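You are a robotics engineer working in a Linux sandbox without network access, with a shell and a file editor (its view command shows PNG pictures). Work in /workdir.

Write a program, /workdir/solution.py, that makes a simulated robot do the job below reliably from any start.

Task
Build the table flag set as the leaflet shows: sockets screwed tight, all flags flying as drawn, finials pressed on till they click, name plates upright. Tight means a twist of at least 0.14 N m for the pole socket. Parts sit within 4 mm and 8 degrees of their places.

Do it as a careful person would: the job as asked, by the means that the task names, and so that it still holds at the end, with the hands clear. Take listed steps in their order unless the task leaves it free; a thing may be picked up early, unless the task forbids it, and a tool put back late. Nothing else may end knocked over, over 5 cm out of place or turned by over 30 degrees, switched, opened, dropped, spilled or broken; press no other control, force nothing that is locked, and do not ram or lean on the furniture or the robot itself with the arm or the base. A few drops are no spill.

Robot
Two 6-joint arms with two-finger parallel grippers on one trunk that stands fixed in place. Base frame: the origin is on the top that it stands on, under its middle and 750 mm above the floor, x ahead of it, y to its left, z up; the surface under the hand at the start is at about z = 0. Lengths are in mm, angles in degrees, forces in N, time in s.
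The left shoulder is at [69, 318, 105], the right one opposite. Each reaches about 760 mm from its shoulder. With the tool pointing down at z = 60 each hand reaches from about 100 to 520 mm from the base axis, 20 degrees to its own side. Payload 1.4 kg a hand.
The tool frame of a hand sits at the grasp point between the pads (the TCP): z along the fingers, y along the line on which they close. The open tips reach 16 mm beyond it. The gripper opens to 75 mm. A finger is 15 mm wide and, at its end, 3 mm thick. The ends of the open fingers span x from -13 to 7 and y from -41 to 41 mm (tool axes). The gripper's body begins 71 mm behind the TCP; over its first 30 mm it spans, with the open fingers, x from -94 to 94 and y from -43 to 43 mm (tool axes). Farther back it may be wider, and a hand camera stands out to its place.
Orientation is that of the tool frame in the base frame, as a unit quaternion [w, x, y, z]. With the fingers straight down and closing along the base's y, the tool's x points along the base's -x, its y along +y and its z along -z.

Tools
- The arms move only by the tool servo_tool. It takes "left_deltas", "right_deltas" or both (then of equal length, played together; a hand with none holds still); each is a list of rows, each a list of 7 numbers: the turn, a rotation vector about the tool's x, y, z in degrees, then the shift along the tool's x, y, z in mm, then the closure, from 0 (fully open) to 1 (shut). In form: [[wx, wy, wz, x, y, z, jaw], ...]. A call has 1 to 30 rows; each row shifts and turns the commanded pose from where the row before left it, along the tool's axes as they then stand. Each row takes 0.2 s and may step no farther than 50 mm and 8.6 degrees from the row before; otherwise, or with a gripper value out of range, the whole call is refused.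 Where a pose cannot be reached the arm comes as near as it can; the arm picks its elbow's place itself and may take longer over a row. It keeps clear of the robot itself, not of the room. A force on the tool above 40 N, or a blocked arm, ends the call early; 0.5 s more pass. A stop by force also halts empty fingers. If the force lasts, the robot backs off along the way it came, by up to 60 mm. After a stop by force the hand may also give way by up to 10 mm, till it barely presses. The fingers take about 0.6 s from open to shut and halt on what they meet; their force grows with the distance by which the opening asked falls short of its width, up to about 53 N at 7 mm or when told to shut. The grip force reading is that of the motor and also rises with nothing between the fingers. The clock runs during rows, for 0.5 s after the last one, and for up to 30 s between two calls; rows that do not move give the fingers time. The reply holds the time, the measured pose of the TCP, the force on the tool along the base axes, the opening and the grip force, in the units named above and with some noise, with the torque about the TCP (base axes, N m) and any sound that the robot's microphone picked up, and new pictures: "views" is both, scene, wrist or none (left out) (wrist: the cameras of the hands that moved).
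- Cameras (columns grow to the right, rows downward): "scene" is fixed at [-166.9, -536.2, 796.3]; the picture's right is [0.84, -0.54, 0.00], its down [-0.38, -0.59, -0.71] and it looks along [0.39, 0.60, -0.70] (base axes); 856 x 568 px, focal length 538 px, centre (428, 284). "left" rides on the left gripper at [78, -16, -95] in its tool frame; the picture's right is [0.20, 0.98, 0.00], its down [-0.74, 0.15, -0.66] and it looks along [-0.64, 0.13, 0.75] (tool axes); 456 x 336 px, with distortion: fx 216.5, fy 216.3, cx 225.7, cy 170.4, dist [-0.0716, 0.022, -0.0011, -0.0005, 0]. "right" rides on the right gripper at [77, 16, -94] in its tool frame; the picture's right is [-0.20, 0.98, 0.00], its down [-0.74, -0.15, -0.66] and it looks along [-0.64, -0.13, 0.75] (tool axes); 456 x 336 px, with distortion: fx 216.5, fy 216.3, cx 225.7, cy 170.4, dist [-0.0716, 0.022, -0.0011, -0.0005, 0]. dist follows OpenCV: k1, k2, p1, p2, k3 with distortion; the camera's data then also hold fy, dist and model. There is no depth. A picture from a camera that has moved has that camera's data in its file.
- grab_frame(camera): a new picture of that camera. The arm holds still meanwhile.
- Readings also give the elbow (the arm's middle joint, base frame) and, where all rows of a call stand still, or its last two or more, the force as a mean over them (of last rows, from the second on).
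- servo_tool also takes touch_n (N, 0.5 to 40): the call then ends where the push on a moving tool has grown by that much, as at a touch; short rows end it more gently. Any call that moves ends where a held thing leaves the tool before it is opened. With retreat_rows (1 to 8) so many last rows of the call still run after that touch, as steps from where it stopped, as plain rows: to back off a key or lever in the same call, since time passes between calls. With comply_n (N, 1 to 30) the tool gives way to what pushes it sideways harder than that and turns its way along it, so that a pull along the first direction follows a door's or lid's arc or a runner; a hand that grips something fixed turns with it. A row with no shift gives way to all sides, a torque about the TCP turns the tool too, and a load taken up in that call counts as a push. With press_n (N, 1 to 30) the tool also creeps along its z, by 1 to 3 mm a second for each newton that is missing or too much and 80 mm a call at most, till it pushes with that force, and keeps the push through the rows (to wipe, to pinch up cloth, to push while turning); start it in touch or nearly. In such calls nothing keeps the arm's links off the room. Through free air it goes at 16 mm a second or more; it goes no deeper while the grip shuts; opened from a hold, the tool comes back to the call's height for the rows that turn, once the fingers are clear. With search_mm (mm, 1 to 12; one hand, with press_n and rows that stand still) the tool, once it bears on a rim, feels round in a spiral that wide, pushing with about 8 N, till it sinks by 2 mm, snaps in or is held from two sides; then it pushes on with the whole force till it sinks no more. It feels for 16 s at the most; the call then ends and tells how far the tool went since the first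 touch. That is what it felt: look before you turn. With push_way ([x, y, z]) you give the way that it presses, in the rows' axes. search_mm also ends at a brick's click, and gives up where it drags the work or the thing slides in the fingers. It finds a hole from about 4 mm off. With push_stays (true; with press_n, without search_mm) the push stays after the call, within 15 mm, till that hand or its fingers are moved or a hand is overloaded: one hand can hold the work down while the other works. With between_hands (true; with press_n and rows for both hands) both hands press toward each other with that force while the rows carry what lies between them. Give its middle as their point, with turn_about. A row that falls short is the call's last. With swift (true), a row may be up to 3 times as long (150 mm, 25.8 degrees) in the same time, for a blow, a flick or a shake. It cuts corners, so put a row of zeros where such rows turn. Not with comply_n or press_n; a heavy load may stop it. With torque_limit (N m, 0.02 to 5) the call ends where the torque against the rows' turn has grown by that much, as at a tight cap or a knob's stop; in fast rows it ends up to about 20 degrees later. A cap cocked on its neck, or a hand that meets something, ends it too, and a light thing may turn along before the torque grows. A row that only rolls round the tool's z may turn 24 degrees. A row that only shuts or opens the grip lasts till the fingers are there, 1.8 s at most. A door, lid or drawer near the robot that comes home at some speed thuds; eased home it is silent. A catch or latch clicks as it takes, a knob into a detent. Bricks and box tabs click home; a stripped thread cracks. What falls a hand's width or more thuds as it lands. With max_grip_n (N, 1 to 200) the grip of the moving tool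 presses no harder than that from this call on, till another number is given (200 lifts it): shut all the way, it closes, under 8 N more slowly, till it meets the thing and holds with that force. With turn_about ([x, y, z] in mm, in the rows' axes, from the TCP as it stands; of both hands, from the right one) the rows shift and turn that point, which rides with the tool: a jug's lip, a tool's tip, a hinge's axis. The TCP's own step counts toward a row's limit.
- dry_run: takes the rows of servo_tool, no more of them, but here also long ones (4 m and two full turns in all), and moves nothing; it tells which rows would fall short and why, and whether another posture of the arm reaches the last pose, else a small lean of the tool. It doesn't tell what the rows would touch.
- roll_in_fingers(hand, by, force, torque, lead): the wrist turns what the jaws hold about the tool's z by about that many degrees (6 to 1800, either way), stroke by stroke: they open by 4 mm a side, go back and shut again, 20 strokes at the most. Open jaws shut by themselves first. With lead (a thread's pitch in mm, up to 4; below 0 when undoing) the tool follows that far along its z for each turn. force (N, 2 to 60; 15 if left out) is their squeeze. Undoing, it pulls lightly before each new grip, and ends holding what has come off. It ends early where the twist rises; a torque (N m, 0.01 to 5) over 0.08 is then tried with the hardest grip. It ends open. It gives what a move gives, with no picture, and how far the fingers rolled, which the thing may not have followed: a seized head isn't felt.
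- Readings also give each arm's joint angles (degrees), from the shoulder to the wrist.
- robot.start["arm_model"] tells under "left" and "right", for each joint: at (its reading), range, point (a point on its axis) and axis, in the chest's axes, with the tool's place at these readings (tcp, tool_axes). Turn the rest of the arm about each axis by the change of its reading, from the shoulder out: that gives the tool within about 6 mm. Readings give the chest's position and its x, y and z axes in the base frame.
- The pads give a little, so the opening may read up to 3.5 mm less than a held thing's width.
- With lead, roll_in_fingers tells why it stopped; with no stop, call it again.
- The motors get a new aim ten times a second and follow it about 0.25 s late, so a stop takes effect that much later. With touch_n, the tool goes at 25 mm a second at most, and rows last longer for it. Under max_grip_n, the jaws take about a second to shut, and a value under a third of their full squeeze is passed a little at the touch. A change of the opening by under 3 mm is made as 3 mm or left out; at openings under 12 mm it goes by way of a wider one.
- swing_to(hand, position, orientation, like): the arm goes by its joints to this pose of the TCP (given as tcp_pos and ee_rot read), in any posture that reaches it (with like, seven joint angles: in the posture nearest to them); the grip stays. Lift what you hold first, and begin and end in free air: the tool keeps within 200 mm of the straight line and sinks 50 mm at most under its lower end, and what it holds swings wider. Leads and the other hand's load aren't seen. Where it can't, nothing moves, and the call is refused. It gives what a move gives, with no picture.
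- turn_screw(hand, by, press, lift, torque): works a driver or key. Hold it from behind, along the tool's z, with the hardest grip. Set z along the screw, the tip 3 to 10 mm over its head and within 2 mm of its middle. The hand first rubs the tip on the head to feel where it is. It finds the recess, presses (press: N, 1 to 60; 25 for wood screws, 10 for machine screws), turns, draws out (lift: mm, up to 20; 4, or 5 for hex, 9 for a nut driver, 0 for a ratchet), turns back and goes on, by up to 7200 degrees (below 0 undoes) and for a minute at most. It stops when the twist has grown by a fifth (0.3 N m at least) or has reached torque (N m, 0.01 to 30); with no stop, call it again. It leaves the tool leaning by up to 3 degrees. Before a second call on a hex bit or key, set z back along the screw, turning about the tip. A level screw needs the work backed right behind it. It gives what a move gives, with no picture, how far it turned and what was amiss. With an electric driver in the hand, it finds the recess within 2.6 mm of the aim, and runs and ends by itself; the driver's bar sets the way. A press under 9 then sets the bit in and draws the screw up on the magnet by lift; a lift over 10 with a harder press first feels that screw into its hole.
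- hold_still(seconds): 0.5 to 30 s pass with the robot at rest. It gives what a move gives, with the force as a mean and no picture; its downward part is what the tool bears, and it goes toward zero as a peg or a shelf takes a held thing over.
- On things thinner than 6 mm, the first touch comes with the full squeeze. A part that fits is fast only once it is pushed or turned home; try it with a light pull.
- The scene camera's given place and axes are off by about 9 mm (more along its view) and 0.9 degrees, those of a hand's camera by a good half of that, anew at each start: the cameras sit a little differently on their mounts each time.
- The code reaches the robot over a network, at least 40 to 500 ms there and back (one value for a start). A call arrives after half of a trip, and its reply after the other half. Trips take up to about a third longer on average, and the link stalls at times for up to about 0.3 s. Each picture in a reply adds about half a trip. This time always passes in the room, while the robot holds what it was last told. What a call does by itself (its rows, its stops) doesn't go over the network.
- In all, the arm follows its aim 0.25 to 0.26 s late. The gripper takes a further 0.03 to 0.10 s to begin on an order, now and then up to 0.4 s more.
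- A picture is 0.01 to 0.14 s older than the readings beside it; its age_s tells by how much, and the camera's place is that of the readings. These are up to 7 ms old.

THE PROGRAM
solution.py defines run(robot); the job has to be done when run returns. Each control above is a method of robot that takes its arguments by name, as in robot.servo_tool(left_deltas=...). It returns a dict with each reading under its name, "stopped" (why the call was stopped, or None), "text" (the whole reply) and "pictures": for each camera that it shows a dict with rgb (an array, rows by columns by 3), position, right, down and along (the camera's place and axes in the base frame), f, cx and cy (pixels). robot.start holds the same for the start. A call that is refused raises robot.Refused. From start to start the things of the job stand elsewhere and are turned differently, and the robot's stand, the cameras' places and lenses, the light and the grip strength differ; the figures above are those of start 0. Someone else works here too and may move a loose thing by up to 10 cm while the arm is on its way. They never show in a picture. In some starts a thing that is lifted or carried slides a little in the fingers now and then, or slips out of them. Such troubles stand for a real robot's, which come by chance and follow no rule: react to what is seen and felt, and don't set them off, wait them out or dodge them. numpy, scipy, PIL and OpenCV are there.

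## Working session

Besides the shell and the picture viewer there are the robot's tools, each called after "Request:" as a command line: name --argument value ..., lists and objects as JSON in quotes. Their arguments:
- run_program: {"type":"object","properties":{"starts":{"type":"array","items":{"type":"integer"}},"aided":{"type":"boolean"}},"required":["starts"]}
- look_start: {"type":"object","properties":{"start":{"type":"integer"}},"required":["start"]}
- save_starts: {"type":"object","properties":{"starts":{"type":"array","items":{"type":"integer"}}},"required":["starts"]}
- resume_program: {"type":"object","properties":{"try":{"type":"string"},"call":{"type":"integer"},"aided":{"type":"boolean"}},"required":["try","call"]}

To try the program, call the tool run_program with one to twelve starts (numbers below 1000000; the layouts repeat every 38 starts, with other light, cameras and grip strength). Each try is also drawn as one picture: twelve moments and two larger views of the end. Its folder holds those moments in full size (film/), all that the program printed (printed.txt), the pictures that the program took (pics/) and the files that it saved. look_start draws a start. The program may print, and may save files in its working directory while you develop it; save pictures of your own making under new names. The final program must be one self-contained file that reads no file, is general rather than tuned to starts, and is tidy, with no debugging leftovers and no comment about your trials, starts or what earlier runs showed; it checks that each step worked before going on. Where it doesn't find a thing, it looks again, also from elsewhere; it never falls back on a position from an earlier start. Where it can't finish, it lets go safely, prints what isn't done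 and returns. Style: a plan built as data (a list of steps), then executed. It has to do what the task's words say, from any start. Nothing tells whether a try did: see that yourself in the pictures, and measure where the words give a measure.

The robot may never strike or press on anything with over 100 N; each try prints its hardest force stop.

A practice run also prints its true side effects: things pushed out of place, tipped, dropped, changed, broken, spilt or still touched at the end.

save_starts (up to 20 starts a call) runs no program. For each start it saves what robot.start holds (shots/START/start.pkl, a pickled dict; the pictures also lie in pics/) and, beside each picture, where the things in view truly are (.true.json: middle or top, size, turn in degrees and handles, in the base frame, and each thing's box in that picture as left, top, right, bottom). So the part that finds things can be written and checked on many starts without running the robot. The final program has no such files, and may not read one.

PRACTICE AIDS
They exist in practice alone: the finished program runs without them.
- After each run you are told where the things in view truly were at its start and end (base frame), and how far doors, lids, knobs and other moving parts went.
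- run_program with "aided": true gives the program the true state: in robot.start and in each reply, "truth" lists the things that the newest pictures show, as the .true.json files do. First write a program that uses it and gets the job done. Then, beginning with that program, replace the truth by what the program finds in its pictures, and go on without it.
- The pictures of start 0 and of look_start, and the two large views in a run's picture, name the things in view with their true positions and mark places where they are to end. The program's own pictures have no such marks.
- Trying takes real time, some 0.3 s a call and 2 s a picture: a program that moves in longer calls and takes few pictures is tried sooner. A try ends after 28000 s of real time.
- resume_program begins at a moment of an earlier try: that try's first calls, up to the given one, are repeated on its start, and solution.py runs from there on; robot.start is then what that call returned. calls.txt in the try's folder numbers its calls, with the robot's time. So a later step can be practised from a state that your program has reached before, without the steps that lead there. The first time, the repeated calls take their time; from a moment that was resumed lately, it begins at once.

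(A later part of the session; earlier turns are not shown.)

```bash
cd /workdir && sed -i "s/a.heard='';/a.heard=''; a.stale=getattr(a,'stale',0);/" off.py && sed -i "s/if not re.search('03\[67\]|040',f): continue/if not re.search('037|040',f): continue/" t68.py && (OMP_NUM_THREADS=1 python t68.py 0 > v/o0.txt 2>&1 & sleep 3; OMP_NUM_THREADS=1 python t68.py 1 > v/o1.txt 2>&1; wait); for f in v/o0.txt v/o1.txt; do grep -v "^ " $f | tail -n 22 | cut -c1-200; done
```

```text
037 65 579 0 [0.8] err 0.7 t 87  ['no camera gets to see the place']
040 63 638 1 [] err 93.8 t 45 the pole has moved (0.32 0.32) []
040 66 448 0 [1.0] err 1.2 t 74 the socket doesn't show from the side []
040 66 527 2 [0.9] err 0.4 t 63 the socket doesn't show from the side []
040 67 507 1 [] err 105.0 t 34 the pole has moved (0.34 0.34) []
040 69 496 2 [0.9] err 2.6 t 102  []
040 75 463 2 [0.8] err 0.7 t 112  ["the socket doesn't show from the side"]
done 29
037 61 522 2 [] err 105.0 t 30 the pole has moved (0.35 0.35) []
037 65 610 1 [] err 105.0 t 33 the pole has moved (0.35 0.35) []
040 63 684 2 [0.8] err 2.6 t 95  []
040 66 487 1 [0.9] err 0.3 t 86 the socket doesn't show from the side []
040 76 388 0 [0.4] err 4.3 t 108  ['the base has moved', 'the base has moved', 'the pole has slid in the fingers (0.35)']
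done 28
```

```bash
cd /workdir && cat > t67.py <<'E'
from fake import *
import sys
from mont import mont
ims=[]
for a in sys.argv[1:]:
    run,ck,k=a.split(':'); cell,R=start(run[:3]+'_start'+run[3:],int(ck))
    try: place_pole(cell,int(k))
    except Trouble as t: print(t)
    ims+=[R.shots[j] for j in (6,8,-2,-1)]
cv2.imwrite('v/a.png',mont([cv2.resize(i[::-1,::-1,::-1],(304,224)) for i in ims],4))
E
python t67.py 04066:448:0 04066:487:1 04076:388:0 | grep  "from the side\|^[a-z]" | cut -c1-170
```

```text
    socket from the side 0.94 [ 0.9 -1.3 -0.6] way [ 0.2  1.  -0.2]
    pole from the side 21.4 / 13.1 [ 0.3 -0.2]
    socket from the side 0.93 [ 1.1 -1.4 -0.7] way [ 0.2  1.  -0.2]
    pole from the side 23.7 / 14.0 [-0.   0.1]
    socket from the side 0.91 [ 0.9 -1.1 -0.8] way [ 0.2  1.  -0.2]
    pole from the side 20.0 / 12.8 [0.2 0. ]
    socket from the side 0.90 [ 0.9 -1.  -0.4] way [ 0.2  0.9 -0.2]
    pole from the side 14.2 / 9.7 [ 0.1 -0.1]
    socket from the side 0.90 [ 0.2 -1.5  0.5] way [ 0.2  0.9 -0.4]
    pole from the side 6.5 / 3.9 [-1.4  2.1]
    socket from the side 0.91 [ 0.1 -1.1  0.2] way [ 0.1  0.9 -0.5]
    pole from the side 8.4 / 5.0 [ 0.9 -1.3]
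    socket from the side 0.89 [ 0.1 -1.4  0.3] way [ 0.2  0.9 -0.5]
    pole from the side 7.3 / 6.1 [ 0.2 -1. ]
    socket from the side 0.90 [ 0.  -1.4  0.6] way [ 0.2  0.9 -0.5]
    pole from the side 5.3 / 5.0 [-0.5 -0. ]
the base has moved
    socket from the side 0.95 [-2.2  0.6  0.1] way [ 0.3  0.9 -0.4]
    pole from the side 26.3 / 14.3 [-0.7 -0. ]
    socket from the side 0.96 [-2.   0.6 -0.3] way [ 0.3  0.9 -0.4]
    pole from the side 27.5 / 15.0 [0. 0.]
    socket from the side 0.96 [-2.2  0.6 -0.1] way [ 0.3  0.9 -0.4]
    pole from the side 23.6 / 13.1 [ 0.1 -0. ]
    socket from the side 0.96 [-2.4  0.5  0.2] way [ 0.3  0.9 -0.4]
    pole from the side 17.4 / 9.7 [0.1 0. ]
```

View /workdir/v/a.png

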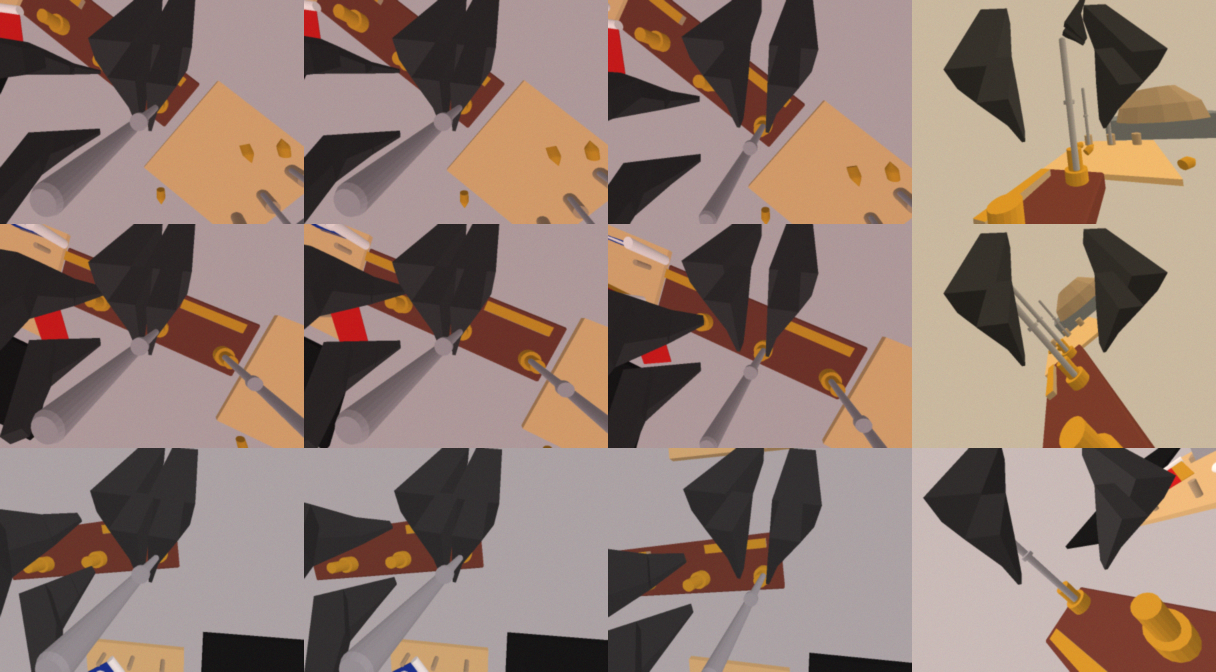

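```bash
cd /workdir && grep -n "class Trouble" -A3 src/a_geometry.py && cat > e6.py <<'E'
from ed import *
import re
s=open('src/a_geometry.py').read()
m=re.search(r'class Trouble\(Exception\):\n.*\n',s)
open('src/a_geometry.py','w').write(s[:m.end()]+'\n\nclass Unseen(Trouble):\n    """No picture shows what is looked for."""\n'+s[m.end():])
sub('i_cell','raise Trouble("no camera gets','raise Unseen("no camera gets')
sub('d_vision','''    def votes(self''','''    def behind(self, arm):
        """The same view, with the other arm's hand in it."""
        other = copy.copy(self)
        other.covers = self.covers + gripper_pieces(arm.tool, arm.width)
        other.open = np.uint8(255) * other.open_area(2)
        return other

    def votes(self''')
sub('l_handling','''            view = view.moved(inverse(fit.pose), 0.4)
            view.covers = view.covers + hand
            view.open = np.uint8(255) * view.open_area(2)
            views += [view] * (fit.support > 0.4)
''','''            views += [view.moved(inverse(fit.pose), 0.4).behind(arm)] * (fit.support > 0.4)
''')
sub('l_handling','''    views.append(taker.look())
    for view in views:
        view.covers = view.covers + gripper_pieces(giver.tool, giver.width)
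''','''    views = [view.behind(giver) for view in views + [taker.look()]]
''')
sub('o_poles','''        self.socket, self.empty, self.tool_aside = cell.mounted[SOCKET, k], None, None
''','''        self.socket, self.watcher, self.empty, self.tool_aside = cell.mounted[SOCKET, k], cell.other(self.arm), None, None

    def sight_base(self, views):
        super().sight_base([view.behind(self.watcher) if view.side == self.arm.side else view for view in views])
''')
sub('o_poles','''        square = (unit((carry(tools, [eye])[:, 0] - marks[0]) * (1, 1, 0)) @ self.arm.tool[:3, Y]) ** 2
        costs = np.where((square > 0.35) & ~hidden[:, 1:4].any(1), 5 * (1 - square) + hidden.sum(1), np.inf)
''','''        ways = unit((carry(tools, [eye])[:, 0] - marks[0]) * (1, 1, 0))
        square = (ways @ self.arm.tool[:3, Y]) ** 2
        costs = np.where((square > 0.35) & ~hidden[:, 1:4].any(1), 5 * (1 - square) + hidden.sum(1), np.inf)
        for pole in self.cell.all(POLE):
            costs += 2 * (pole is not self.part) * ramp(np.abs(ways @ unit((pole.pose[:3, 3] - marks[0]) * (1, 1, 0))), 0.94, 0.99)
''')
sub('o_poles','askew to the closing line, or to miss stretches of the pole; the','askew to the closing line, to miss stretches of the pole, or to have another in line; the')
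sub('o_poles','''view, socket = self.cell.other(self.arm).look(), self.socket.pose''','''view, socket = self.watcher.look(), self.socket.pose''')
sub('o_poles','raise Trouble("the socket doesn\'t show','raise Unseen("the socket doesn\'t show')
sub('o_poles','raise Trouble("the pole doesn\'t show','raise Unseen("the pole doesn\'t show')
sub('o_poles','''            except Trouble as trouble:
                print(trouble)
            finally:''','''            except Unseen as trouble:
                print(trouble)
            finally:''')
between('o_poles','    def astray(self)','def place_pole','''    def in_mouth(self):
        """Whether the pole passes through the mouth of the socket, and not beside its neck."""
        pole = self.part.pose
        with contextlib.suppress(Unseen):
            pole = self.seen_pole(*self.side_view()) if self.empty else pole
        astray = carry(inverse(pole), [self.socket.at(0, 0, SOCKET.size[Z])])[0, :2]
        print("    pole astray", astray)
        return length(astray) < 6.5

    def peck(self):
        return super().peck() and self.in_mouth()


''')
sub('o_poles','if insertion.astray() > 6.5:','if not insertion.in_mouth():')
sub('a_geometry','import copy\n','import contextlib\nimport copy\n')
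E
python e6.py; sed -n 1,22p src/a_geometry.py; python t67.py 04066:448:0 04066:487:1 04076:388:0 | grep  "pole from the side\|^[a-z]" | cut -c1-170
```

```text
18:class Trouble(Exception):
19-    """An attempt went wrong in a way that a fresh look and another attempt may mend."""
20-
21-
import contextlib
import copy
import itertools
import re
from dataclasses import dataclass

import cv2
import numpy as np
from scipy import sparse
from scipy.sparse import csgraph
from scipy.spatial import ConvexHull
from scipy.spatial.transform import Rotation

cv2.setNumThreads(1)
X, Y, Z = 0, 1, 2
UP = np.array([0.0, 0.0, 1.0])


class Trouble(Exception):
    """An attempt went wrong in a way that a fresh look and another attempt may mend."""


    pole from the side 21.7 / 12.8 [ 0.4 -0.2]
    pole from the side 21.9 / 13.2 [-0.   0.1]
    pole from the side 17.8 / 13.1 [0.2 0. ]
    pole from the side 12.2 / 8.2 [-0.2  0. ]
    pole from the side 21.1 / 12.9 [ 0.3 -0.2]
    pole from the side 21.9 / 13.4 [-0.1  0.2]
    pole from the side 17.5 / 12.4 [ 0.3 -0.1]
    pole from the side 12.3 / 8.1 [-0.3  0. ]
    pole from the side 25.5 / 13.8 [-0.5 -0.1]
    pole from the side 26.6 / 13.4 [-0. -0.]
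    pole from the side 22.5 / 12.1 [-0.  0.]
    pole from the side 16.3 / 8.8 [-0.1  0.1]
```

```bash
cd /workdir && cat src/p_flags.py; sed -n 75,252p src/h_search.py
```

```text
# ---------------------------------------------------------------- flags

SLEEVE_GRIPS = Grips(FLAGS[0], 14.6, 28, 20, lambda x, height, tilt, depth: ((height - 30) / 20) ** 2 + ((abs(tilt) - 65) / 50) ** 2 + ((depth - 6) / 7) ** 2,
                     [0], (22, 36, 48), ROUND, both_ways(range(30, 151, 10)), (4, 9), rolls=True)
PINCH_GRIPS = Grips(FLAGS[0], 14.6, 22, 20, lambda x, height, tilt, depth: 8 / np.maximum(overhang(tilt, depth), 0.1) + ((height - 30) / 20) ** 2 + ((abs(tilt) - 90) / 16) ** 2,
                    [0], (18, 30, 42), both_ways([*range(52, 73, 4), *range(108, 129, 4)]), both_ways(range(70, 111, 10)), np.arange(11.5, 16, 0.7), press=2.5, rolls=True)
CLOTH_GRIPS = Grips(FLAGS[0], 1.2, 18, 20, lambda x, height, tilt, depth: 1 + ((x - 30) / 35) ** 2 + ((abs(tilt) - 55) / 60) ** 2,
                    (25, 50, 78), (14, 30, 46), (0, 180), np.arange(-170, 171, 10), (8,))
FLAG_END_GRIPS = Grips(FLAGS[0], 60, 72, 15, lambda x, height, tilt, depth: 2 + ((depth - 8) / 7) ** 2,
                       [0], [0], (0, 180), np.arange(-180, 180, 7.5), (6, 9.5, 12), shift(z=30) @ turn(X, 90))
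FLAG_GRIPS = (SLEEVE_GRIPS, PINCH_GRIPS, CLOTH_GRIPS, FLAG_END_GRIPS)
FLAG_RESTS = tuple((lying, (0, -10, 10)) for lying in FLAGS[0].rests[1:])
CLOTH_TOP = COLLAR_TOP + 58
PULL = 110.0  # how far a hand draws one flag from another; most of it only bends the soft arms


def free_swing(cell, flag, k):
    """The angles from the base's x, to either side, at which a flag can hang on its pole and still be swung home."""
    angles = np.arange(0, 360, 10)
    balls = moved_balls(seat(cell, STUDS[k], COLLAR_TOP) @ turn(Z, angles), flag.kind.balls)
    free = gap_to_things(balls, cell.others(flag, cell.mounted[POLE, k])) > 2
    return np.r_[0, angles[1:][np.cumprod(free[1:]) > 0], -angles[1:][np.cumprod(free[:0:-1]) > 0]]


def flag_errand(cell, flag, k):
    yaws = np.unique(wrap(free_swing(cell, flag, k)))
    goals = seat(cell, STUDS[k], COLLAR_TOP) @ turn(Z, yaws)

    def move(arm, grips, grasps, costs):
        return None if grips is FLAG_END_GRIPS else cheapest_move(
            cell, arm, flag, grips, grasps, costs, goals, (yaws != 0) + np.abs(yaws) / 70, POLE_TOP - COLLAR_TOP + 17)

    return Errand(flag, FLAG_GRIPS, 40, move, FLAG_RESTS)


def covered(cell, flag):
    """Whether another loose flag lies on this one."""
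    others = [other for other in cell.loose(*FLAGS) if other is not flag]
    rising = moved_balls(shift(z=np.array([10, 20, 30])) @ flag.pose, flag.kind.balls)
    return not cell.holder(flag) and gap_to_things(rising, others).min() < -0.5


def wedging(poses, other):
    """How deep the cloth of a flag at these poses is in the sleeve of another, or the other's cloth in its sleeve."""
    cloth, relative = np.column_stack(grid(np.linspace(7, 91, 22), [0], np.linspace(2, 58, 15))), inverse(other.pose) @ poses
    return -np.min([FLAGS[0].solids[0].distance(carry(T, cloth)).min(-1) for T in (relative, inverse(relative))], 0)


def stuck_to(flag, flags, depth=2.5):
    return [other for other in flags if other is not flag and wedging(flag.pose, other) > depth]


def way_out(flag, other):
    """The direction, in a flag's frame and along the cloth that is stuck, in which it soonest comes free of another."""
    cloth = min((flag, other), key=lambda one: (other if one is flag else flag).distance(carry(one.pose, one.kind.balls[:, :3])).min())
    ways = (cloth.pose @ turn(Y, np.arange(0, 360, 15)))[:, :3, X]
    stuck = wedging(pose(position=ways[:, None] * np.arange(100, -1, -4)[:, None]) @ flag.pose, other) > -3
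    return ways[(stuck.argmax(1) + 10 * ways @ unit(flag.middle() - other.middle())).argmax()] @ flag.pose[:3, :3]


def pull_apart(cell, knot):
    """Lifts flags that are stuck together, passes them on till a hand has a firm grip on the midmost, and pulls the others off it."""
    poses, links = {flag: flag.pose for flag in knot}, {flag: len(stuck_to(flag, knot)) for flag in knot}
    first = easiest(cell, [Errand(flag, FLAG_GRIPS[:3], 40, any_grip) for flag in knot])
    arm = fetch(cell, first.thing.kind, lambda *_: first, None).arm
    while len(poses) > 1:
        arm.riders = {flag: inverse(poses[arm.held]) @ at for flag, at in poses.items() if flag is not arm.held}
        arm.set_opening(0)
        midmost = links[arm.held] >= len(poses) - 1
        flag, pulls = (min if midmost else max)(arm.riders, key=links.get), midmost and arm.grips is not PINCH_GRIPS
        away = PULL * way_out(flag, arm.held) * pulls
        print("    tangle", arm.name, arm.held.kind.name, flag.kind.name, pulls, away)
        meet(cell, arm, Errand(flag, (CLOTH_GRIPS, SLEEVE_GRIPS), 0, any_grip), away)
        taker, arm.riders = cell.other(arm), {other: at for other, at in arm.riders.items() if other is not flag}
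        if not pulls:
            taker.riders = {other: inverse(poses[flag]) @ at for other, at in poses.items() if other is not flag}
            hand_over(cell, arm)
            arm = taker
            continue
        for hand in cell.arms:
            hand.set_opening(0, max_grip_n=200)
        start, goal = taker.tool, flag.pose @ shift(*away) @ taker.grasp
        for share in np.linspace(0.1, 1, 10):
            taker.follow(taker.postures(nudge(start, offset(goal, start) * np.linspace(share - 0.1, share, 4)[1:, None])))
            print("    pull", share * PULL, offset(taker.tool, start), taker.force, taker.width, arm.width)
        del poses[flag]
        cell.busy = None
        check_grip(taker)
        put_away(cell, taker)
    put_away(cell, arm)


def untangle_flags(cell):
    flags = cell.all(*FLAGS)
    for count in range(4):
        for arm in cell.arms:
            if arm.held is not None:
                put_away(cell, arm)
        for flag in flags:
            if count or cell.troubles or stuck_to(flag, flags, -3):
                locate(cell, flag)
        knot = [flag for flag in flags if stuck_to(flag, flags)]
        if not knot:
            return
        pull_apart(cell, knot)
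    raise Trouble("the flags don't come apart")


def hang_flag(cell, k):
    flag = cell.all(FLAGS[k])[0]
    if covered(cell, flag) and not cell.troubles:
        raise Trouble(f"the {flag.kind.name} lies under another")
    move = fetch(cell, FLAGS[k], flag_errand, k)
    arm = move.arm
    print("    flag yaw", heading(inverse(cell.base.pose) @ move.goal), arm.grips.width, arm.grips.opening)
    Insertion(cell, move, Thing(BARE_TOP, seat(cell, STUDS[k], POLE_TOP)), POLE_TOP - COLLAR_TOP, (1.3, 1.3), 10).run()
    lower(arm, seat(cell, STUDS[k], COLLAR_TOP), POLE_TOP - COLLAR_TOP, 20, max_grip_n=4)
    let_go(arm)
    flag.pose, cell.mounted[flag.kind, k] = seat(cell, STUDS[k], COLLAR_TOP) @ turn(Z, heading(inverse(cell.base.pose) @ flag.pose)), flag
    withdraw(arm)


def sight_flag(cell, k):
    """Finds how a flag hangs on its pole, and gives its angle from the base's x."""
    flag, pole = cell.mounted[FLAGS[k], k], cell.mounted[POLE, k]
    hung = seat(cell, STUDS[k], COLLAR_TOP) @ turn(Z, heading(inverse(cell.base.pose) @ flag.pose))
    views, others = [], cell.others(flag, pole)
    for count in (2, 1, 1):
        views = look_round(cell, carry(hung, [(35, 0, 40)])[0], 190, count, views, skip=[flag, pole], elevation=50)
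        best = max((fit_thing(flag.kind, start, views, others, (1.5, 1.5, 1, 1.2, 1.2, 8), pivot=(0, 0, 0))
                    for start in [hung] + likely_turns(flag.kind, hung, views, np.arange(0, 360, 4))), key=lambda seen: seen.score + seen.support)
        print(f"    flag seen {best.score:.2f} {best.support:.2f}", untwist(inverse(seat(cell, STUDS[k], COLLAR_TOP)) @ best.pose))
        if best.support > 0.6:
            break
    if not best.support > 0.4:
        check_seat(cell, flag.kind, k)
        raise Trouble(f"the {flag.kind.name} is not to be seen on its pole")
    flag.pose = best.pose
    return heading(inverse(cell.base.pose) @ flag.pose)


def best_push(cell, k, start, end):
    """An arm and a path of its tool that push the cloth from one angle round to another, or else half of the way."""
    flag, axis, way = cell.mounted[FLAGS[k], k], seat(cell, STUDS[k], CLOTH_TOP), np.sign(end - start)
    axis[:2, 3] = flag.at(0, 0, 52)[:2] if abs(start) < 30 else cell.mounted[POLE, k].at(0, 0, 135)[:2]

    def path(postures, radius, angles):
        return touching_poses(axis @ turn(Z, angles) @ shift(radius) @ turn(Z, 90 - 90 * way), postures, 13)

    choices = []
    for share, radius, arm in itertools.product((1, 0.5), (72, 55, 38), cell.free_arms()):
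        if choices and share < 1:
            break
        ends = start - 12 * way, start + share * (end - start)
        space = cell.space(arm, arm.hand(0), [flag])
        space.things.append(obstacle("sleeve", flag.kind.solids[:1], flag.pose))
        cost, posture = best_poke(space, path(POKES, radius, np.linspace(*ends, int(abs(ends[1] - ends[0]) / 25) + 2)), 40)
        if np.isfinite(cost):
            angles = ends[0] + (ends[1] - ends[0]) * np.r_[0, eased(int(abs(ends[1] - ends[0]) / 3) + 3)]
            choices.append((cost + (72 - radius) / 12, arm, path(posture[None], radius, angles)[0]))
    if not choices:
        raise Trouble(f"no finger gets to the {flag.kind.name}")
    return min(choices, key=lambda choice: choice[0])[1:]


def fly_flag(cell, k, within=2.5, goal=0):
    """Swings a flag round its pole with a fingertip till it flies along the base, or at an angle to it; tells how many pushes that took."""
    flag, end = cell.mounted[FLAGS[k], k], None
    for count in range(8):
        angle, cell.zones = sight_flag(cell, k), []
        if abs(angle - goal) < max(within, 0.7 * count):
            return count
        end = goal if end is None or abs(angle - goal) > 8 else np.clip(end - 0.8 * angle, -5, 5)
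        swing = free_swing(cell, flag, k)
        if not swing.min() - 20 < angle < swing.max() + 20:
            angle -= np.sign(angle) * 360
        arm, tools = best_push(cell, k, angle, end)
        print("    push", arm.name, angle, 180 - lean(tools[0]), len(tools))
        cell.go(arm, arm.postures(shift(z=POKE_RISE) @ tools[0]), 0)
        poke(arm, tools)
        flag.pose = seat(cell, STUDS[k], COLLAR_TOP) @ turn(Z, goal)
        cell.zones = [obstacle("swing of the cloth", [lathe([(0, 93), (60, 93)])], flag.pose)]
    raise Trouble(f"the {flag.kind.name} doesn't stay where it is pushed")


def fit_flag(cell, k):
    if (FLAGS[k], k) not in cell.mounted:
        hang_flag(cell, k)
    fly_flag(cell, k)


def check_flags(cell):
    """Looks at every flag again, and sets right those that have been brushed aside."""
    for _ in range(3):
        if not sum(fly_flag(cell, k, 3.6) for k in (2, 1, 0)):
            return
    raise Trouble("the flags don't all stay along the base")
        tried[..., 2, 3] -= np.minimum(carry(tried, kind.corners - kind.middle)[..., 2].min(-1) + 3, 0)
        scores = agreement(kind, tried.reshape(-1, 4, 4) @ shift(*-kind.middle), views, 1 + (scale > 0.3)).reshape(len(poses), -1)
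        poses = tried[np.arange(len(poses)), scores.argmax(1)][np.argsort(-scores.max(1))]
    return poses @ shift(*-kind.middle)


def fit_thing(kind, start, views, others, slack=None, reaches=(7, 4, 3, 2), pivot=None):
    """The thing with its outline fitted to the views, scored from 0 to about 1 by edges and colours."""
    slack = (5, 5, 5) + (min(15, 800 / kind.size.max()),) * 3 if slack is None else slack
    near = [other for other in others if other.distance(carry(start, [kind.middle]))[0] < 200 and other.kind is not LEAFLET]
    blockers = [piece for other in near for piece in other.pieces()]
    fit = fit_outline(kind.drawn, start, views, slack, blockers, reaches, pivot=kind.middle if pivot is None else pivot)
    colours = agreement(kind, fit.pose[None], views)[0] if kind.colours else fit.support
    return Thing(kind, fit.pose, float(np.sqrt(fit.support * max(colours, 0.01)) * ramp(fit.count, 0, 30)), fit.support if fit.count > 12 else np.nan)


def right_way_round(thing, views, others):
    """The best of the poses in which a thing with much the same outline could be lying."""
    if thing.kind in FLAGS:
        flips = [shift(49, 0, 30) @ turn(axis, 180) @ shift(-49, 0, -30) for axis in (X, Y, Z)]
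    elif thing.kind is BASE:
        flips = [shift(x) @ turn(Z, half_turn) for x in (0, -12, 12, -24, 24) for half_turn in (0, 180)][1:]
    elif thing.kind in (BOARD, POLE_BOARD, FLAG_BOARD):
        flips = [turn(Z, 90)]
    else:
        flips = [shift(*thing.kind.middle) @ turn(X, 180) @ shift(*-thing.kind.middle)]
    return max([thing] + [fit_thing(thing.kind, thing.pose @ flip, views, others) for flip in flips], key=Thing.merit)


def stars_up(flag, views):
    """The pose of the Chinese flag, turned over if the views show its stars at the other end of the sleeve."""
    def yellowness(at):
        spots, total, weight = carry(at, np.column_stack(grid((18, 21, 24), [0], (41.5, 44.5, 47.5)))), 0, 1
        for view in views:
            pixels = view.pixels(spots)[None]
            red, green, blue = (sample(view.rgb, pixels)[0] * view.gains + 1).T
            say = sample(view.open, pixels)[0] / 255 * abs(unit(view.camera[:3, 3] - at[:3, 3]) @ at[:3, Y])
            total, weight = total + say @ ((green - blue) / (red + green + blue)), weight + say.sum()
        return total / weight

    over = flag.pose @ shift(z=60) @ turn(X, 180)
    return over if yellowness(over) > yellowness(flag.pose) + 0.02 else flag.pose


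def second_opinions(thing, views, others):
    """The thing fitted afresh round the same place: from every way in which it may rest or, if it has no colour, by its edges alone."""
    kind = thing.kind
    if not kind.colours:
        starts = [best_shift(kind.drawn, thing.pose, views, 20)]
    else:
        poses = shift(*thing.middle()[:2], BOARD_TOP / 2) @ turn(Z, np.arange(0, 360, 20)) @ kind.rests[:, None]
        starts = [match_colours(kind, some, views)[0] for some in poses.reshape(-1, 6, 4, 4)]
    return [fit_thing(kind, start, views, others) for start in starts]


def bands(view, long, broad, low, high, others):
    """The ends of the straight bands of that size that a view shows best between two corners, apart from the outlines of known things."""
    stands = [other for other in others if other.kind in (BASE, POLE_BOARD, FLAG_BOARD)]
    unknown = view.without([other for other in others if other not in stands]).open > 0
    for piece in (piece for stand in stands for piece in stand.pieces()):
        unknown &= cv2.morphologyEx(np.uint8(view.open_area(0, [piece])), cv2.MORPH_GRADIENT, np.ones((7, 7), np.uint8)) == 0
    middle, reach = (low[:2] + high[:2]) / 2, (length(high[:2] - low[:2]) + long) / 2
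    points = np.dstack(np.broadcast_arrays(*np.meshgrid(np.arange(-reach, reach, 4), np.arange(-reach, reach)), 0.0))
    found, half = [], round(0.55 * broad)
    for frame in shift(*middle, BOARD_TOP) @ turn(Z, np.arange(0, 180, 2)):
        places = carry(frame, points)
        pixels = view.pixels(places)
        rgb = cv2.blur(np.float32(sample(view.rgb, pixels)), (4, 1))
        slope = length(np.roll(rgb, 1, 0) - np.roll(rgb, -1, 0))
        edges = slope / (slope + 0.1 * length(rgb) + 6) * sample(np.uint8(unknown), pixels)
        lines = cv2.dilate(cv2.blur(cv2.dilate(edges, np.ones((2, 1))), (int(long / 4), 1)), np.ones((2 + (broad > 10) * 2, 1)))
        clutter = np.minimum(np.roll(lines, half + 7, 0), np.roll(lines, -half - 7, 0))
        scores = np.minimum(np.roll(lines, half + 1, 0), np.roll(lines, 1 - half, 0)) - 0.5 * clutter
        scores *= ((places[..., :2] > low[:2]) & (places[..., :2] < high[:2])).all(-1)
        found.append((scores.max(), carry(frame, points.reshape(-1, 3)[scores.argmax()] + np.outer((-0.5, 0.5), (long, 0, 0)))))
    found = [ends for score, ends in sorted(found, key=lambda band: -band[0]) if score > 0.1]
    return [ends for k, ends in enumerate(found) if all(length(ends.mean(0) - better.mean(0)) > 25 for better in found[:k])][:2]


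def search_by_edges(kind, views, low, high, others):
    """The best fit of a lying thing without a colour of its own, as a list of one, or of none if nothing fits well."""
    size, found = np.sort(kind.solids[0].high - kind.solids[0].low), []

    def fitted(start, views):
        thing = fit_thing(kind, start, views, others)
        axis = carry(thing.pose, kind.middle + np.outer(np.linspace(-0.5, 0.5, 20), kind.size * (kind.size == kind.size.max())))
        if min(axis[:, Z].min(), *(other.distance(axis).min() for other in others)) < -0.5 or sum(view.shows(axis) for view in views) < 1.3:
            thing.score = 0
        return thing

    for view in views[-4:]:
        eye = view.camera[:3, 3]
        for ends in bands(view, size[2], size[1], np.maximum(low[:2], eye[:2] - 350), np.minimum(high[:2], eye[:2] + 350), others):
            near = best_views(views, ends.mean(0), 50, 4)
            for heights in ((4, 4), (12, 12), (4, 17), (17, 4), (4, 35), (35, 4), (12, 45), (45, 12), (25, 25)):
                first, last = eye + (ends - eye) * ((eye[Z] - np.array(heights)) / (eye[Z] - BOARD_TOP))[:, None]
                way, across = unit(last - first), unit(np.cross(UP, last - first))
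                along = pose(np.column_stack([way, across, np.cross(way, across)]) @ kind.rests[-1][:3, :3], (first + last) / 2)
                found.append((fitted(along @ shift(*-kind.middle), near), near))
    for best, near in sorted(found, key=lambda choice: -choice[0].score)[:1]:
        slides = shift(*np.outer(np.arange(-36, 37, 4), kind.size == kind.size.max()).T)
        best = max((fitted(best.pose @ slide, near) for slide in slides), key=lambda thing: thing.score)
        return [right_way_round(best, near, others)] * (best.score > 0.5)
    return []


def search(kind, views, low, high, others, count=1):
    """Things of a kind that the views show between two corners of the table, the likeliest first; the others are known."""
    if not kind.colours:
        return search_by_edges(kind, views, low, high, others)
    reach = kind.size.max()
    views = [view.without([other for other in others if other.kind in SHOWY]) for view in views]
    heights, seeds, found = carry(kind.rests, [kind.middle])[:, 0, 2] + BOARD_TOP / 2, [], []
    for height in (heights.min(), heights.max()) if np.ptp(heights) > 10 else (heights.mean(),):
        for colour in kind.colours[:1 + (kind is FLAGS[2])]:
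            for spot in colour_spots(views, colour, height, 0.6 * reach, low, high)[:2 * count + 2]:
                near = best_views(views, spot, 0.3 * reach, 6 if reach < 50 else 9)
                if near:
                    seeds.append((*rough_poses(kind, spot, near), near))
    for score, poses, near in sorted(seeds, key=lambda seed: -seed[0])[:2 * count + 1]:
        if score > 0 and all(thing.score < 0.6 or thing.distance(carry(poses[0], [kind.middle]))[0] > 4 for thing in found):
            best = max((fit_thing(kind, start, near, others) for start in match_colours(kind, poses, near)), key=Thing.merit)
            found.append(right_way_round(best, near, others))
    found.sort(key=lambda thing: -thing.score - 0.5 * thing.merit())
    return [thing for k, thing in enumerate(found) if all(length(thing.middle() - better.middle()) > 0.4 * reach for better in found[:k])][:count]


def find_tray(views):
    """The tray of laundry, if there is one: its heap shows by its colour, its walls by their edges."""
    for spot in colour_spots(views, "brass", 95, 170, (60, -900), (800, 900))[:1]:
        near, heap = best_views(views, spot, 100, 9), [(HEAP, shift(spot[0] - 10, spot[1] + 15))]
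        fits = [fit_outline(TRAY.solids[:1], shift(spot[0] + x, spot[1] + y), near, (20, 20, 2, 0.3, 0.3, 5), heap, (12, 8, 5, 3, 2))
                for x, y in zip(*grid((-15, 5, 25), (0, 20, 40)))]
        yield Thing(TRAY, max(fits, key=lambda fit: fit.support).pose)


def find_leads(views):
    """The black tray of leads, if one lies along the table's far side."""
    poses = shift(*grid(np.arange(440, 700, 20), np.arange(-800, 801, 25)))
    start = poses[agreement(LEADS, poses, views, 8).argmax()]
    near = best_views(views, start[:3, 3] - (60, 0, 0), 150, 9)
    fits = [fit_outline(LEADS.solids, shift(x, y) @ start, near, (20, 30, 1, 0.2, 0.2, 5), reaches=(14, 9, 5, 3, 2))
            for x, y in zip(*grid((-10, 10), (-25, 0, 25)))]
    yield from [Thing(LEADS, fit.pose) for fit in sorted(fits, key=lambda fit: fit.support)[-1:] if fit.support > 0.5]


def find_leaflet(points):
    """The leaflet, as the steep plane that holds most of the matched points beyond the work."""
    points = points[(points[:, 2] > 15) & (points[:, 2] < 400) & (points[:, 0] > 330) & (points[:, 0] < 800) & (np.abs(points[:, 1]) < 650)]
    if len(points) < 30:
        return
    a, b, c = points[np.random.default_rng(0).integers(len(points), size=(3, 3000))]
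    normals = unit(np.cross(b - a, c - a))
    on = (np.abs(points @ normals.T - (normals * a).sum(1)) < 4) & (np.abs(normals[:, 2]) < 0.7) & (length(normals) > 0.5)
    points = points[on[:, on.sum(0).argmax()]]
    middle = points.mean(0)
    front = np.linalg.svd(points - middle, full_matrices=False)[2][2]
    front *= -np.sign(front[0])
    across = unit(np.cross(UP, front))
    up = np.cross(front, across)
    along = (points - middle) @ across
    along = along[np.abs(along - np.median(along)) < 300]
    yield Thing(LEAFLET, pose(np.column_stack([across, up, front]), middle + across * np.percentile(along, (2, 98)).mean() - up * middle[2] / up[2]))


def bare_table(views):
    """Points of the table within easy reach where the views show nothing but its top."""
    points = np.dstack(np.broadcast_arrays(*np.meshgrid(np.arange(130, 440, 10), np.arange(-480, 480, 10)), 0.0))
    votes, voters = np.sum([view.votes("pale", view.pixels(points)) for view in views], 0)
    bare = cv2.erode(np.uint8(votes > -0.3 * voters), np.ones((5, 5), np.uint8))
    return points[::2, ::2][bare[::2, ::2] > 0]


def levelling(flat_things):
    """The change of frame that puts the feet of these things on z = 0."""
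    feet = np.concatenate([carry(thing.pose, np.column_stack(grid((-1, 1), (-1, 1), [0])) * thing.kind.size * 0.4) for thing in flat_things])
    slope_x, slope_y, height = np.linalg.lstsq(np.column_stack([feet[:, :2], np.ones(len(feet))]), feet[:, 2], rcond=None)[0]
    return twist((0, 0, -height, -np.degrees(slope_y), np.degrees(slope_x), 0))
```

```bash
cd /workdir && grep -n "^== ck.*finial" runs/040_start73/out.txt | head -4; ./seg.sh 040_start73 $(grep "^== ck.*finial" runs/040_start73/out.txt | awk '{print $3}' | awk '$1<825' | tail -1) 14 150; cat > t69.py <<'E'
import build; build.build((),'S.py')
from off import *
cell=load('040_start73',825); arm=[a for a in cell.arms if a.held][0]; f=arm.held
print(arm.name,'in hand',untwist(inverse(arm.grasp)),'grasp lean',lean(arm.grasp),'lowest',lowest_tip(arm.grasp[None],15.2),f.pose[:3,3],list(cell.mounted))
print([ (t.kind.name,t.pose[:3,3].round()) for t in cell.all(BASE,POLE_BOARD,FLAG_BOARD)])
print(list(itertools.islice(free_spots(cell,f),8)))
for k in range(3):
    goals = all_round(leaning_top(cell, k) @ shift(z=FINIAL_SEATED - POLE_TOP)); tools=goals@arm.grasp
    print(k,reach_costs(arm,tools,LIFT).min(),(reach_costs(arm,tools,LIFT)+push_costs(arm,tools,27)).min(),cheapest_move(cell,arm,f,arm.grips,arm.grasp[None],np.zeros(1),goals,0,LIFT,force=27) is not None)
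E
python t69.py | cut -c1-400
```

```text
332:== ck 734 clock 2264 cpu 123 next 0 press on the China finial
351:== ck 773 clock 2376 cpu 126 next 0 press on the office finial
372:== ck 808 clock 2470 cpu 128 next 0 press on the Germany finial
386:== ck 825 clock 2517 cpu 130 next 0 press on the Germany finial
== ck 808 clock 2470 cpu 128 next 0 press on the Germany finial
## press on the Germany finial 0
finial scores 0.80 0.92 (known 0.66 0.62), 8.0 mm from where it was, lean 82
finial scores 0.87 0.95 (known 0.65 0.60), 7.8 mm from where it was, lean 86
move: left cost 6.9 w 15.2 grasp at [-8.22 4.74 11.42] tilt 68 goal [319.44 85.42 185.71] lean 0
confirmed 0.92 0.95 [ 0.17 0.15 -0.23 1.87 0.93 0.52]
pole board seen 0.95 0.99 [-1.78 -1.9 0.07] [ 0.1 -0.05 0.44]
pick miss [-0.82 -1.6 0.49 -0.06 0.4 0.11]
in hand: width 15.4 support 0.87 n 78 [ 0.69 -0.03 0.67 -0.28 -0.55 0.04] [0.73 0.16 0.18 0.49 0.55 0.99]
pole board seen 0.94 0.98 [ 0.04 -2.17 -0.12] [ 0.13 -0.05 0.26]
TROUBLE at call 824 []
press on the Germany finial: no way is found to move the finial
in hand: width 15.4 support 0.86 n 79 [-0.23 0. -0.04 -0.01 0.18 -0.01] [0.74 0.17 0.17 0.48 0.54 0.99]
== ck 825 clock 2517 cpu 130 next 0 press on the Germany finial
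left in hand [   3.1   -0.1   12.   -29.8 -110.3   19.2] grasp lean 113.32860647826976 lowest [-3.6] [229.3 346.4  36.2] [(<S.Kind object at 0x7f5bfa9a23f0>, 0), (<S.Kind object at 0x7f5bfa9a23f0>, 1), (<S.Kind object at 0x7f5bfa9a23f0>, 2), (<S.Kind object at 0x7f5bfa9956a0>, 0), (<S.Kind object at 0x7f5bfa9956a0>, 1), (<S.Kind object at 0x7f5bfa9956a0>, 2), (<S.Kind object at 0x7f5bfa6a0140>, 2)
[('base', array([260.,  31.,   1.])), ('flag board', array([ 337., -283.,    0.])), ('pole board', array([330., 299.,   0.]))]
[array([ 290., -100.,    0.]), array([350., -60.,   0.]), array([190., 120.,   0.]), array([ 170., -160.,    0.]), array([ 290., -460.,    0.]), array([410., -20.,   0.]), array([ 170., -240.,    0.]), array([270., 140.,   0.])]
0 0.0 0.6075913501040935 True
1 0.0 0.690442598295163 True
2 0.0 0.85638545627295 True
```

```bash
cd /workdir && cat > e7.py <<'E'
from ed import *
sub('q_finials','''        fit = (lean(grasps) > 100) & (lowest_tip(grasps, grips.width) > -2) & (grips is FINIAL_GRIPS)
''','''        fit = (lean(grasps) > 97) & (lowest_tip(grasps, grips.width) > (-4.8 if arm.held is finial else -2))
''')
between('l_handling','def resting_moves(','def next_move(','''def resting_moves(cell, thing, options, rest, leans, drop=0.5):
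    """Moves that leave a thing on the table in a certain way, at one free spot after the other."""
    is_round = abs(thing.kind.size[X] - thing.kind.size[Y]) < 1
    upright = is_round and lean(rest) < 10
    spins = np.arange(0, 360, 15) if is_round and not upright and cell.holder(thing) else [0]
    for spot in itertools.islice(free_spots(cell, thing), 8):
        for yaws in np.split(np.arange(0, 360, 15), 1 if upright else 4):
            yaw, tilt, spin = grid(yaws, leans, spins)
            goals = shift(*spot) @ turn(Z, yaw) @ turn(Y, tilt) @ rest @ turn(Z, spin)
            goals[:, 2, 3] += drop - carry(goals, thing.kind.corners)[..., 2].min(1)
            free = gap_to_things(moved_balls(shift(z=12) @ goals, thing.kind.balls), cell.others(thing)) > 9
            move = cheapest(cheapest_move(cell, arm, thing, grips, grasps, costs, goals[free], (tilt[free] / 12) ** 2, LIFT)
                            for arm, grips, grasps, costs in options)
            if move:
                move.resting = shift(*spot) @ turn(Z, yaw[np.abs(goals - move.goal).sum((1, 2)).argmin()]) @ rest
                yield move


''')
between('l_handling','''    for rest in arm.held.kind.rests[:0:-1] if''','''    raise Trouble(f"there is no place''','''    for drop, rest in itertools.product((0.5, 5, 12), arm.held.kind.rests[:0:-1] if arm.held.kind is POLE else arm.held.kind.rests[::-1]):
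        for move in resting_moves(cell, arm.held, options, rest, LYING_LEANS, drop):
            return set_down(cell, move, LIFT)
''')
E
python e7.py; cat > t69.py <<'E'
from fake import *
cell,R=start('040_start73',825); arm=[a for a in cell.arms if a.held][0]; f=arm.held
print(next_move(cell,finial_errand(cell,f,2),f,2).cost); t=time.time(); put_away(cell,arm); print(time.time()-t)
E
python t69.py | cut -c1-200; cat src/k_stock.py; ./seg.sh 040_start68 60 26 170
```

```text
1.6798094381227147
    in hand: width 15.4 support 0.92 n 83 [-1.1 -0.2 -0.3 -0.3  1.  -0.1] [0.6 0.2 0.2 0.5 0.5 1. ]
      line up 0.7 0.7394951817624019 [-0.   0.1  0.  -0.  -0.1  0. ] 51
    set down miss [ 0.2  0.   0.3 -0.1  0.1  0.1]
0.5155749320983887


# ---------------------------------------------------------------- taking stock

TABLE = np.array([(0, -750), (580, 750)])
SURE = 0.5  # the score from which a thing counts as found


def look_again(cell, point, views, distance=230):
    """One more view of a point, from a side that the given views don't have, if a camera can get there."""
    try:
        cell.views.append(cell.look_at(point, distance, apart_from=views))
        return cell.views[-1:]
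    except Trouble as trouble:
        print(trouble)
        return []


def find_for_sure(cell, kind, count, low, high):
    """So many things of a kind. Where they don't show clearly, the hands look closer, and then all over the area."""
    spots = [np.array([x, y, 10]) for x in np.linspace(low[0], high[0], 4)[1:-1] for y in np.arange(low[1] + 80, high[1], 160)]
    checked, extra = [], []
    for _ in range(len(spots) + 2 * count + 2):
        found = search(kind, cell.views, low, high, cell.others(), count)
        doubtful = [thing.middle() for thing in found if thing.score < SURE]
        if len(found) == count and not doubtful:
            return found
        fresh = [spot for spot in doubtful if sum(length(spot - old) < 40 for old in checked) < 2] or spots
        if not fresh:
            break
        checked.append(fresh.pop(0))
        extra += look_again(cell, checked[-1], extra[-1:])
    if len(found) < count or found[-1].score < 0.25:
        raise Trouble(f"not every {kind.name} is to be seen")
    return found


def furnish_boards(cell, boards):
    """Tells the two boards apart by what stands on them, and adds them with their poles and plates."""
    def dressed(board, half_turn, kind, loads, places):
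        stand = Thing(kind, board.pose @ turn(Z, half_turn), board.score)
        starts = [stand.pose @ shift(x, y, BOARD_TOP) for x, y in places]
        return [stand] + [fit_thing(load, start, best_views(cell.views, carry(start, [load.middle])[0], 40, 7), [stand], (2,) * 6, (5, 3, 2))
                          for load, start in zip(loads, starts)]

    for kind, loads, places in ((FLAG_BOARD, PLATES, RACKS), (POLE_BOARD, (POLE,) * 3, HOLDERS)):
        board, things = max(((board, dressed(board, half_turn, kind, loads, places)) for board in boards for half_turn in (0, 180)),
                            key=lambda choice: sum(thing.score for thing in choice[1]))
        boards.remove(board)
        cell.things += things


def survey(cell):
    """Calibrates the arms, and finds what stands round the work."""
    points = cell.calibrate()
    cell.things += [*find_leaflet(points), *find_tray(cell.views), *find_leads(cell.views)]


def take_stock(cell):
    cell.things = [MAST, *FEET, UNSEEN, *cell.all(LEAFLET, TRAY, LEADS)]
    cell.things += find_for_sure(cell, BASE, 1, *TABLE)
    flags = []
    for _ in FLAGS:
        rest = [kind for kind in FLAGS if kind not in [flag.kind for flag in flags]]
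        flags += sorted((flag for kind in rest for flag in search(kind, cell.views, *TABLE, cell.others() + flags)), key=lambda flag: flag.score)[-1:]
    cell.things += flags
    furnish_boards(cell, find_for_sure(cell, BOARD, 2, *TABLE))
    cell.change_frame(levelling(cell.all(BASE, POLE_BOARD, FLAG_BOARD)), cell.others(MAST, *FEET))
    cell.things.remove(UNSEEN)
    cell.bare = bare_table(cell.views)
    middle = cell.all(POLE_BOARD)[0].pose[:2, 3]
    for kind in (SOCKET, FINIAL):
        cell.things += find_for_sure(cell, kind, 3, middle - 250, middle + 250)
    for kind in FLAGS:
        if not any(flag.score > 0.7 * SURE for flag in cell.all(kind)):
            cell.things = cell.others(*cell.all(kind))
            middle = cell.all(FLAG_BOARD)[0].pose[:2, 3]
            cell.things += find_for_sure(cell, kind, 1, middle - 300, middle + 300)
    cell.views = []
```

```bash
cd /workdir && grep -v "line up" runs/040_start68/out.txt | cut -c1-150 | head -12; cat > t70.py <<'E'
from vv import *
from tt import truth_at
run='040_start68'; cs=calls(run); print(cs[26:40],len(cs))
T={t['name']:t for c in cs for t in truth_at(run,c) if 'flag' in t['name'] and 'yaw' in t}
for n,t in T.items(): print(n,t['centre'],t['yaw'],t['tilt'])
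v=vload(run,cs[40]); print([(t.kind.name,t.pose[:3,3].round(),round(heading(t.pose)),round(lean(t.pose))) for t in v.things if t.kind in (*FLAGS,FLAG_BOARD)])
p=np.array([365,-230,35.]); V=[vload(run,c) for c in cs[:50]]; B=best_views(V,p,50,6)
cv2.imwrite('v/a.png',mont([shot(x,p,110,300,[t for t in v.things if t.kind in FLAGS],str(x.call)) for x in B],3))
E
python t70.py
```

```text
## look round 0
arms calibrated on 415 points, 0.32 pixels off
== ck 63 clock 163 cpu 14 next 0 find the parts
## find the parts 0
TROUBLE at call 86 []
find the parts: not every office flag is to be seen
== ck 86 clock 264 cpu 56 next 0 find the parts
## find the parts 1
TROUBLE at call 108 []
find the parts: not every office flag is to be seen
== ck 108 clock 367 cpu 103 next 0 find the parts
## find the parts 2
[61, 63, 66, 68, 70, 72, 74, 77, 80, 82, 84, 86, 88, 90] 85
flag set base [290.0, 116.0, 17.0] 1.0 0
flag pole [408.0, 415.0, 87.0] -90.0 0
chinese table flag [337.0, -215.0, 37.0] 67.0 1
office flag [387.0, -216.0, 37.0] 79.0 1
german table flag [450.0, -276.0, 13.0] -85.0 90
flag board [347.0, -243.0, 21.0] -94.0 0
[('German flag', array([ 459., -235.,   15.]), -85, 91), ('Chinese flag', array([ 303., -256.,    7.]), 67, 1), ('flag board', array([ 328., -245.,   -0.]), -5, 0)]
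```

View /workdir/v/a.png

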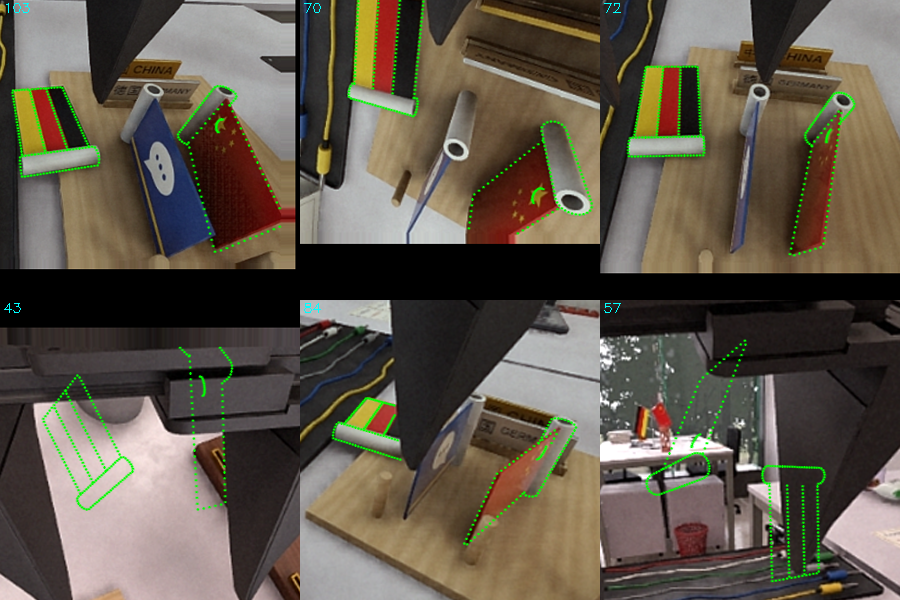

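```bash
cd /workdir && cat > e8.py <<'E'
from ed import *
between('h_search','''    heights, seeds, found = carry(kind.rests''','''    found.sort(key=lambda thing: -thing.score - 0.5''','''    heights, found = carry(kind.rests, [kind.middle])[:, 0, 2] + BOARD_TOP / 2, []
    heights = (heights.min(), heights.max()) if np.ptp(heights) > 10 else (heights.mean(),)
    for groups, most in (([views], 2 * count + 2), ([[view] for view in views[-8:]], 1)):  # what is thin or half hidden may show in one view only
        seeds = []
        for group, height, colour in itertools.product(groups, heights, kind.colours[:1 + (kind is FLAGS[2])]):
            for spot in colour_spots([view.without([thing for thing in found if thing.score > SURE]) for view in group], colour, height, 0.6 * reach, low, high)[:most]:
                near = best_views(views, spot, 0.3 * reach, 6 if reach < 50 else 9)
                if near:
                    seeds.append((*rough_poses(kind, spot, near), near))
        for score, poses, near in sorted(seeds, key=lambda seed: -seed[0])[:2 * count + 1]:
            if score > 0 and all(thing.score < 0.6 or thing.distance(carry(poses[0], [kind.middle]))[0] > 4 for thing in found):
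                best = max((fit_thing(kind, start, near, others) for start in match_colours(kind, poses, near)), key=Thing.merit)
                found.append(right_way_round(best, near, others))
        found.sort(key=lambda thing: -thing.score - 0.5 * thing.merit())
        found = [thing for k, thing in enumerate(found) if all(length(thing.middle() - better.middle()) > 0.4 * reach for better in found[:k])][:count]
        if sum(thing.score > 0.7 * SURE for thing in found) == count:
            break
    return found
@@''')
between('h_search','@@','def find_tray','\n\n')
sub('h_search','SHOWY = (','SURE = 0.5  # the score from which a thing counts as found\nSHOWY = (')
sub('k_stock','SURE = 0.5  # the score from which a thing counts as found\n','')
E
python e8.py; grep "^== ck\|^find the" runs/040_start71/out.txt | head -6; cat > t71.py <<'E'
import build; build.build((),'S.py')
from off import *
from tt import truth_at,vcalls
import sys
def show(F): return [(t.middle().round(),round(lean(t.pose)),round(t.score,2)) for t in F]
cell=load('040_start68',86); m=cell.all(FLAG_BOARD)[0].pose[:2,3]; V=cell.views; print(len(V))
for n in (28,29,30,32,34,36,39):
    t=time.time(); print(n,show(search(FLAGS[1],V[:n],m-300,m+300,cell.others())),round(time.time()-t,1))
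import glob
ck=sorted(int(f[-8:-4]) for f in glob.glob('runs/040_start71/ck*'))[1]
cell=load('040_start71',ck); m=cell.all(POLE_BOARD)[0].pose[:2,3]; V=cell.views; print(len(V),m,show(cell.all(SOCKET)))
print({(*t['centre'],t['tilt']) for c in vcalls('040_start71')[:45] for t in truth_at('040_start71',c) if t['name']=='finial'})
for n in (28,32,36,len(V)):
    t=time.time(); print(n,show(search(FINIAL,V[:n],m-250,m+250,cell.others(),3)),round(time.time()-t,1))
E
python t71.py | sed 's/array//g' | cut -c1-250
```

```text
== ck 63 clock 131 cpu 14 next 0 find the parts
find the parts: not every finial is to be seen
== ck 108 clock 323 cpu 73 next 0 find the parts
find the parts: not every finial is to be seen
== ck 143 clock 475 cpu 120 next 0 find the parts
== ck 165 clock 589 cpu 169 next 0 pull apart any flags that are stuck together
38
28 [] 2.3
29 [] 2.1
30 [(([ 443., -288.,    4.]), 94, 0.04)] 4.0
32 [(([ 436., -279.,   12.]), 96, 0.06)] 3.7
34 [(([ 422., -303.,   27.]), 11, 0.17)] 4.4
36 [(([ 422., -301.,   27.]), 9, 0.21)] 4.7
39 [(([ 420., -306.,   37.]), 5, 0.18)] 4.9
45 [345.3 341.4] [(([363., 315.,  22.]), 102, 0.76), (([395., 364.,  22.]), 90, 0.62), (([282., 479.,  14.]), 101, 0.59)]
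{(253.0, 313.0, 16.0, 86), (429.0, 298.0, 16.0, 86), (462.0, 416.0, 8.0, 122)}
28 [(([427., 293.,  15.]), 89, 0.7), (([250., 311.,  17.]), 84, 0.61), (([358., 312.,  17.]), 98, 0.13)] 0.9
32 [(([427., 293.,  16.]), 86, 0.79), (([250., 311.,  17.]), 84, 0.56), (([394., 363.,  22.]), 100, 0.1)] 1.3
36 [(([427., 293.,  16.]), 88, 0.76), (([250., 311.,  17.]), 84, 0.66), (([363., 318.,  19.]), 87, 0.07)] 1.6
45 [(([426., 293.,  17.]), 87, 0.72), (([250., 311.,  17.]), 86, 0.67), (([450., 410.,  14.]), 32, 0.28)] 2.7
```

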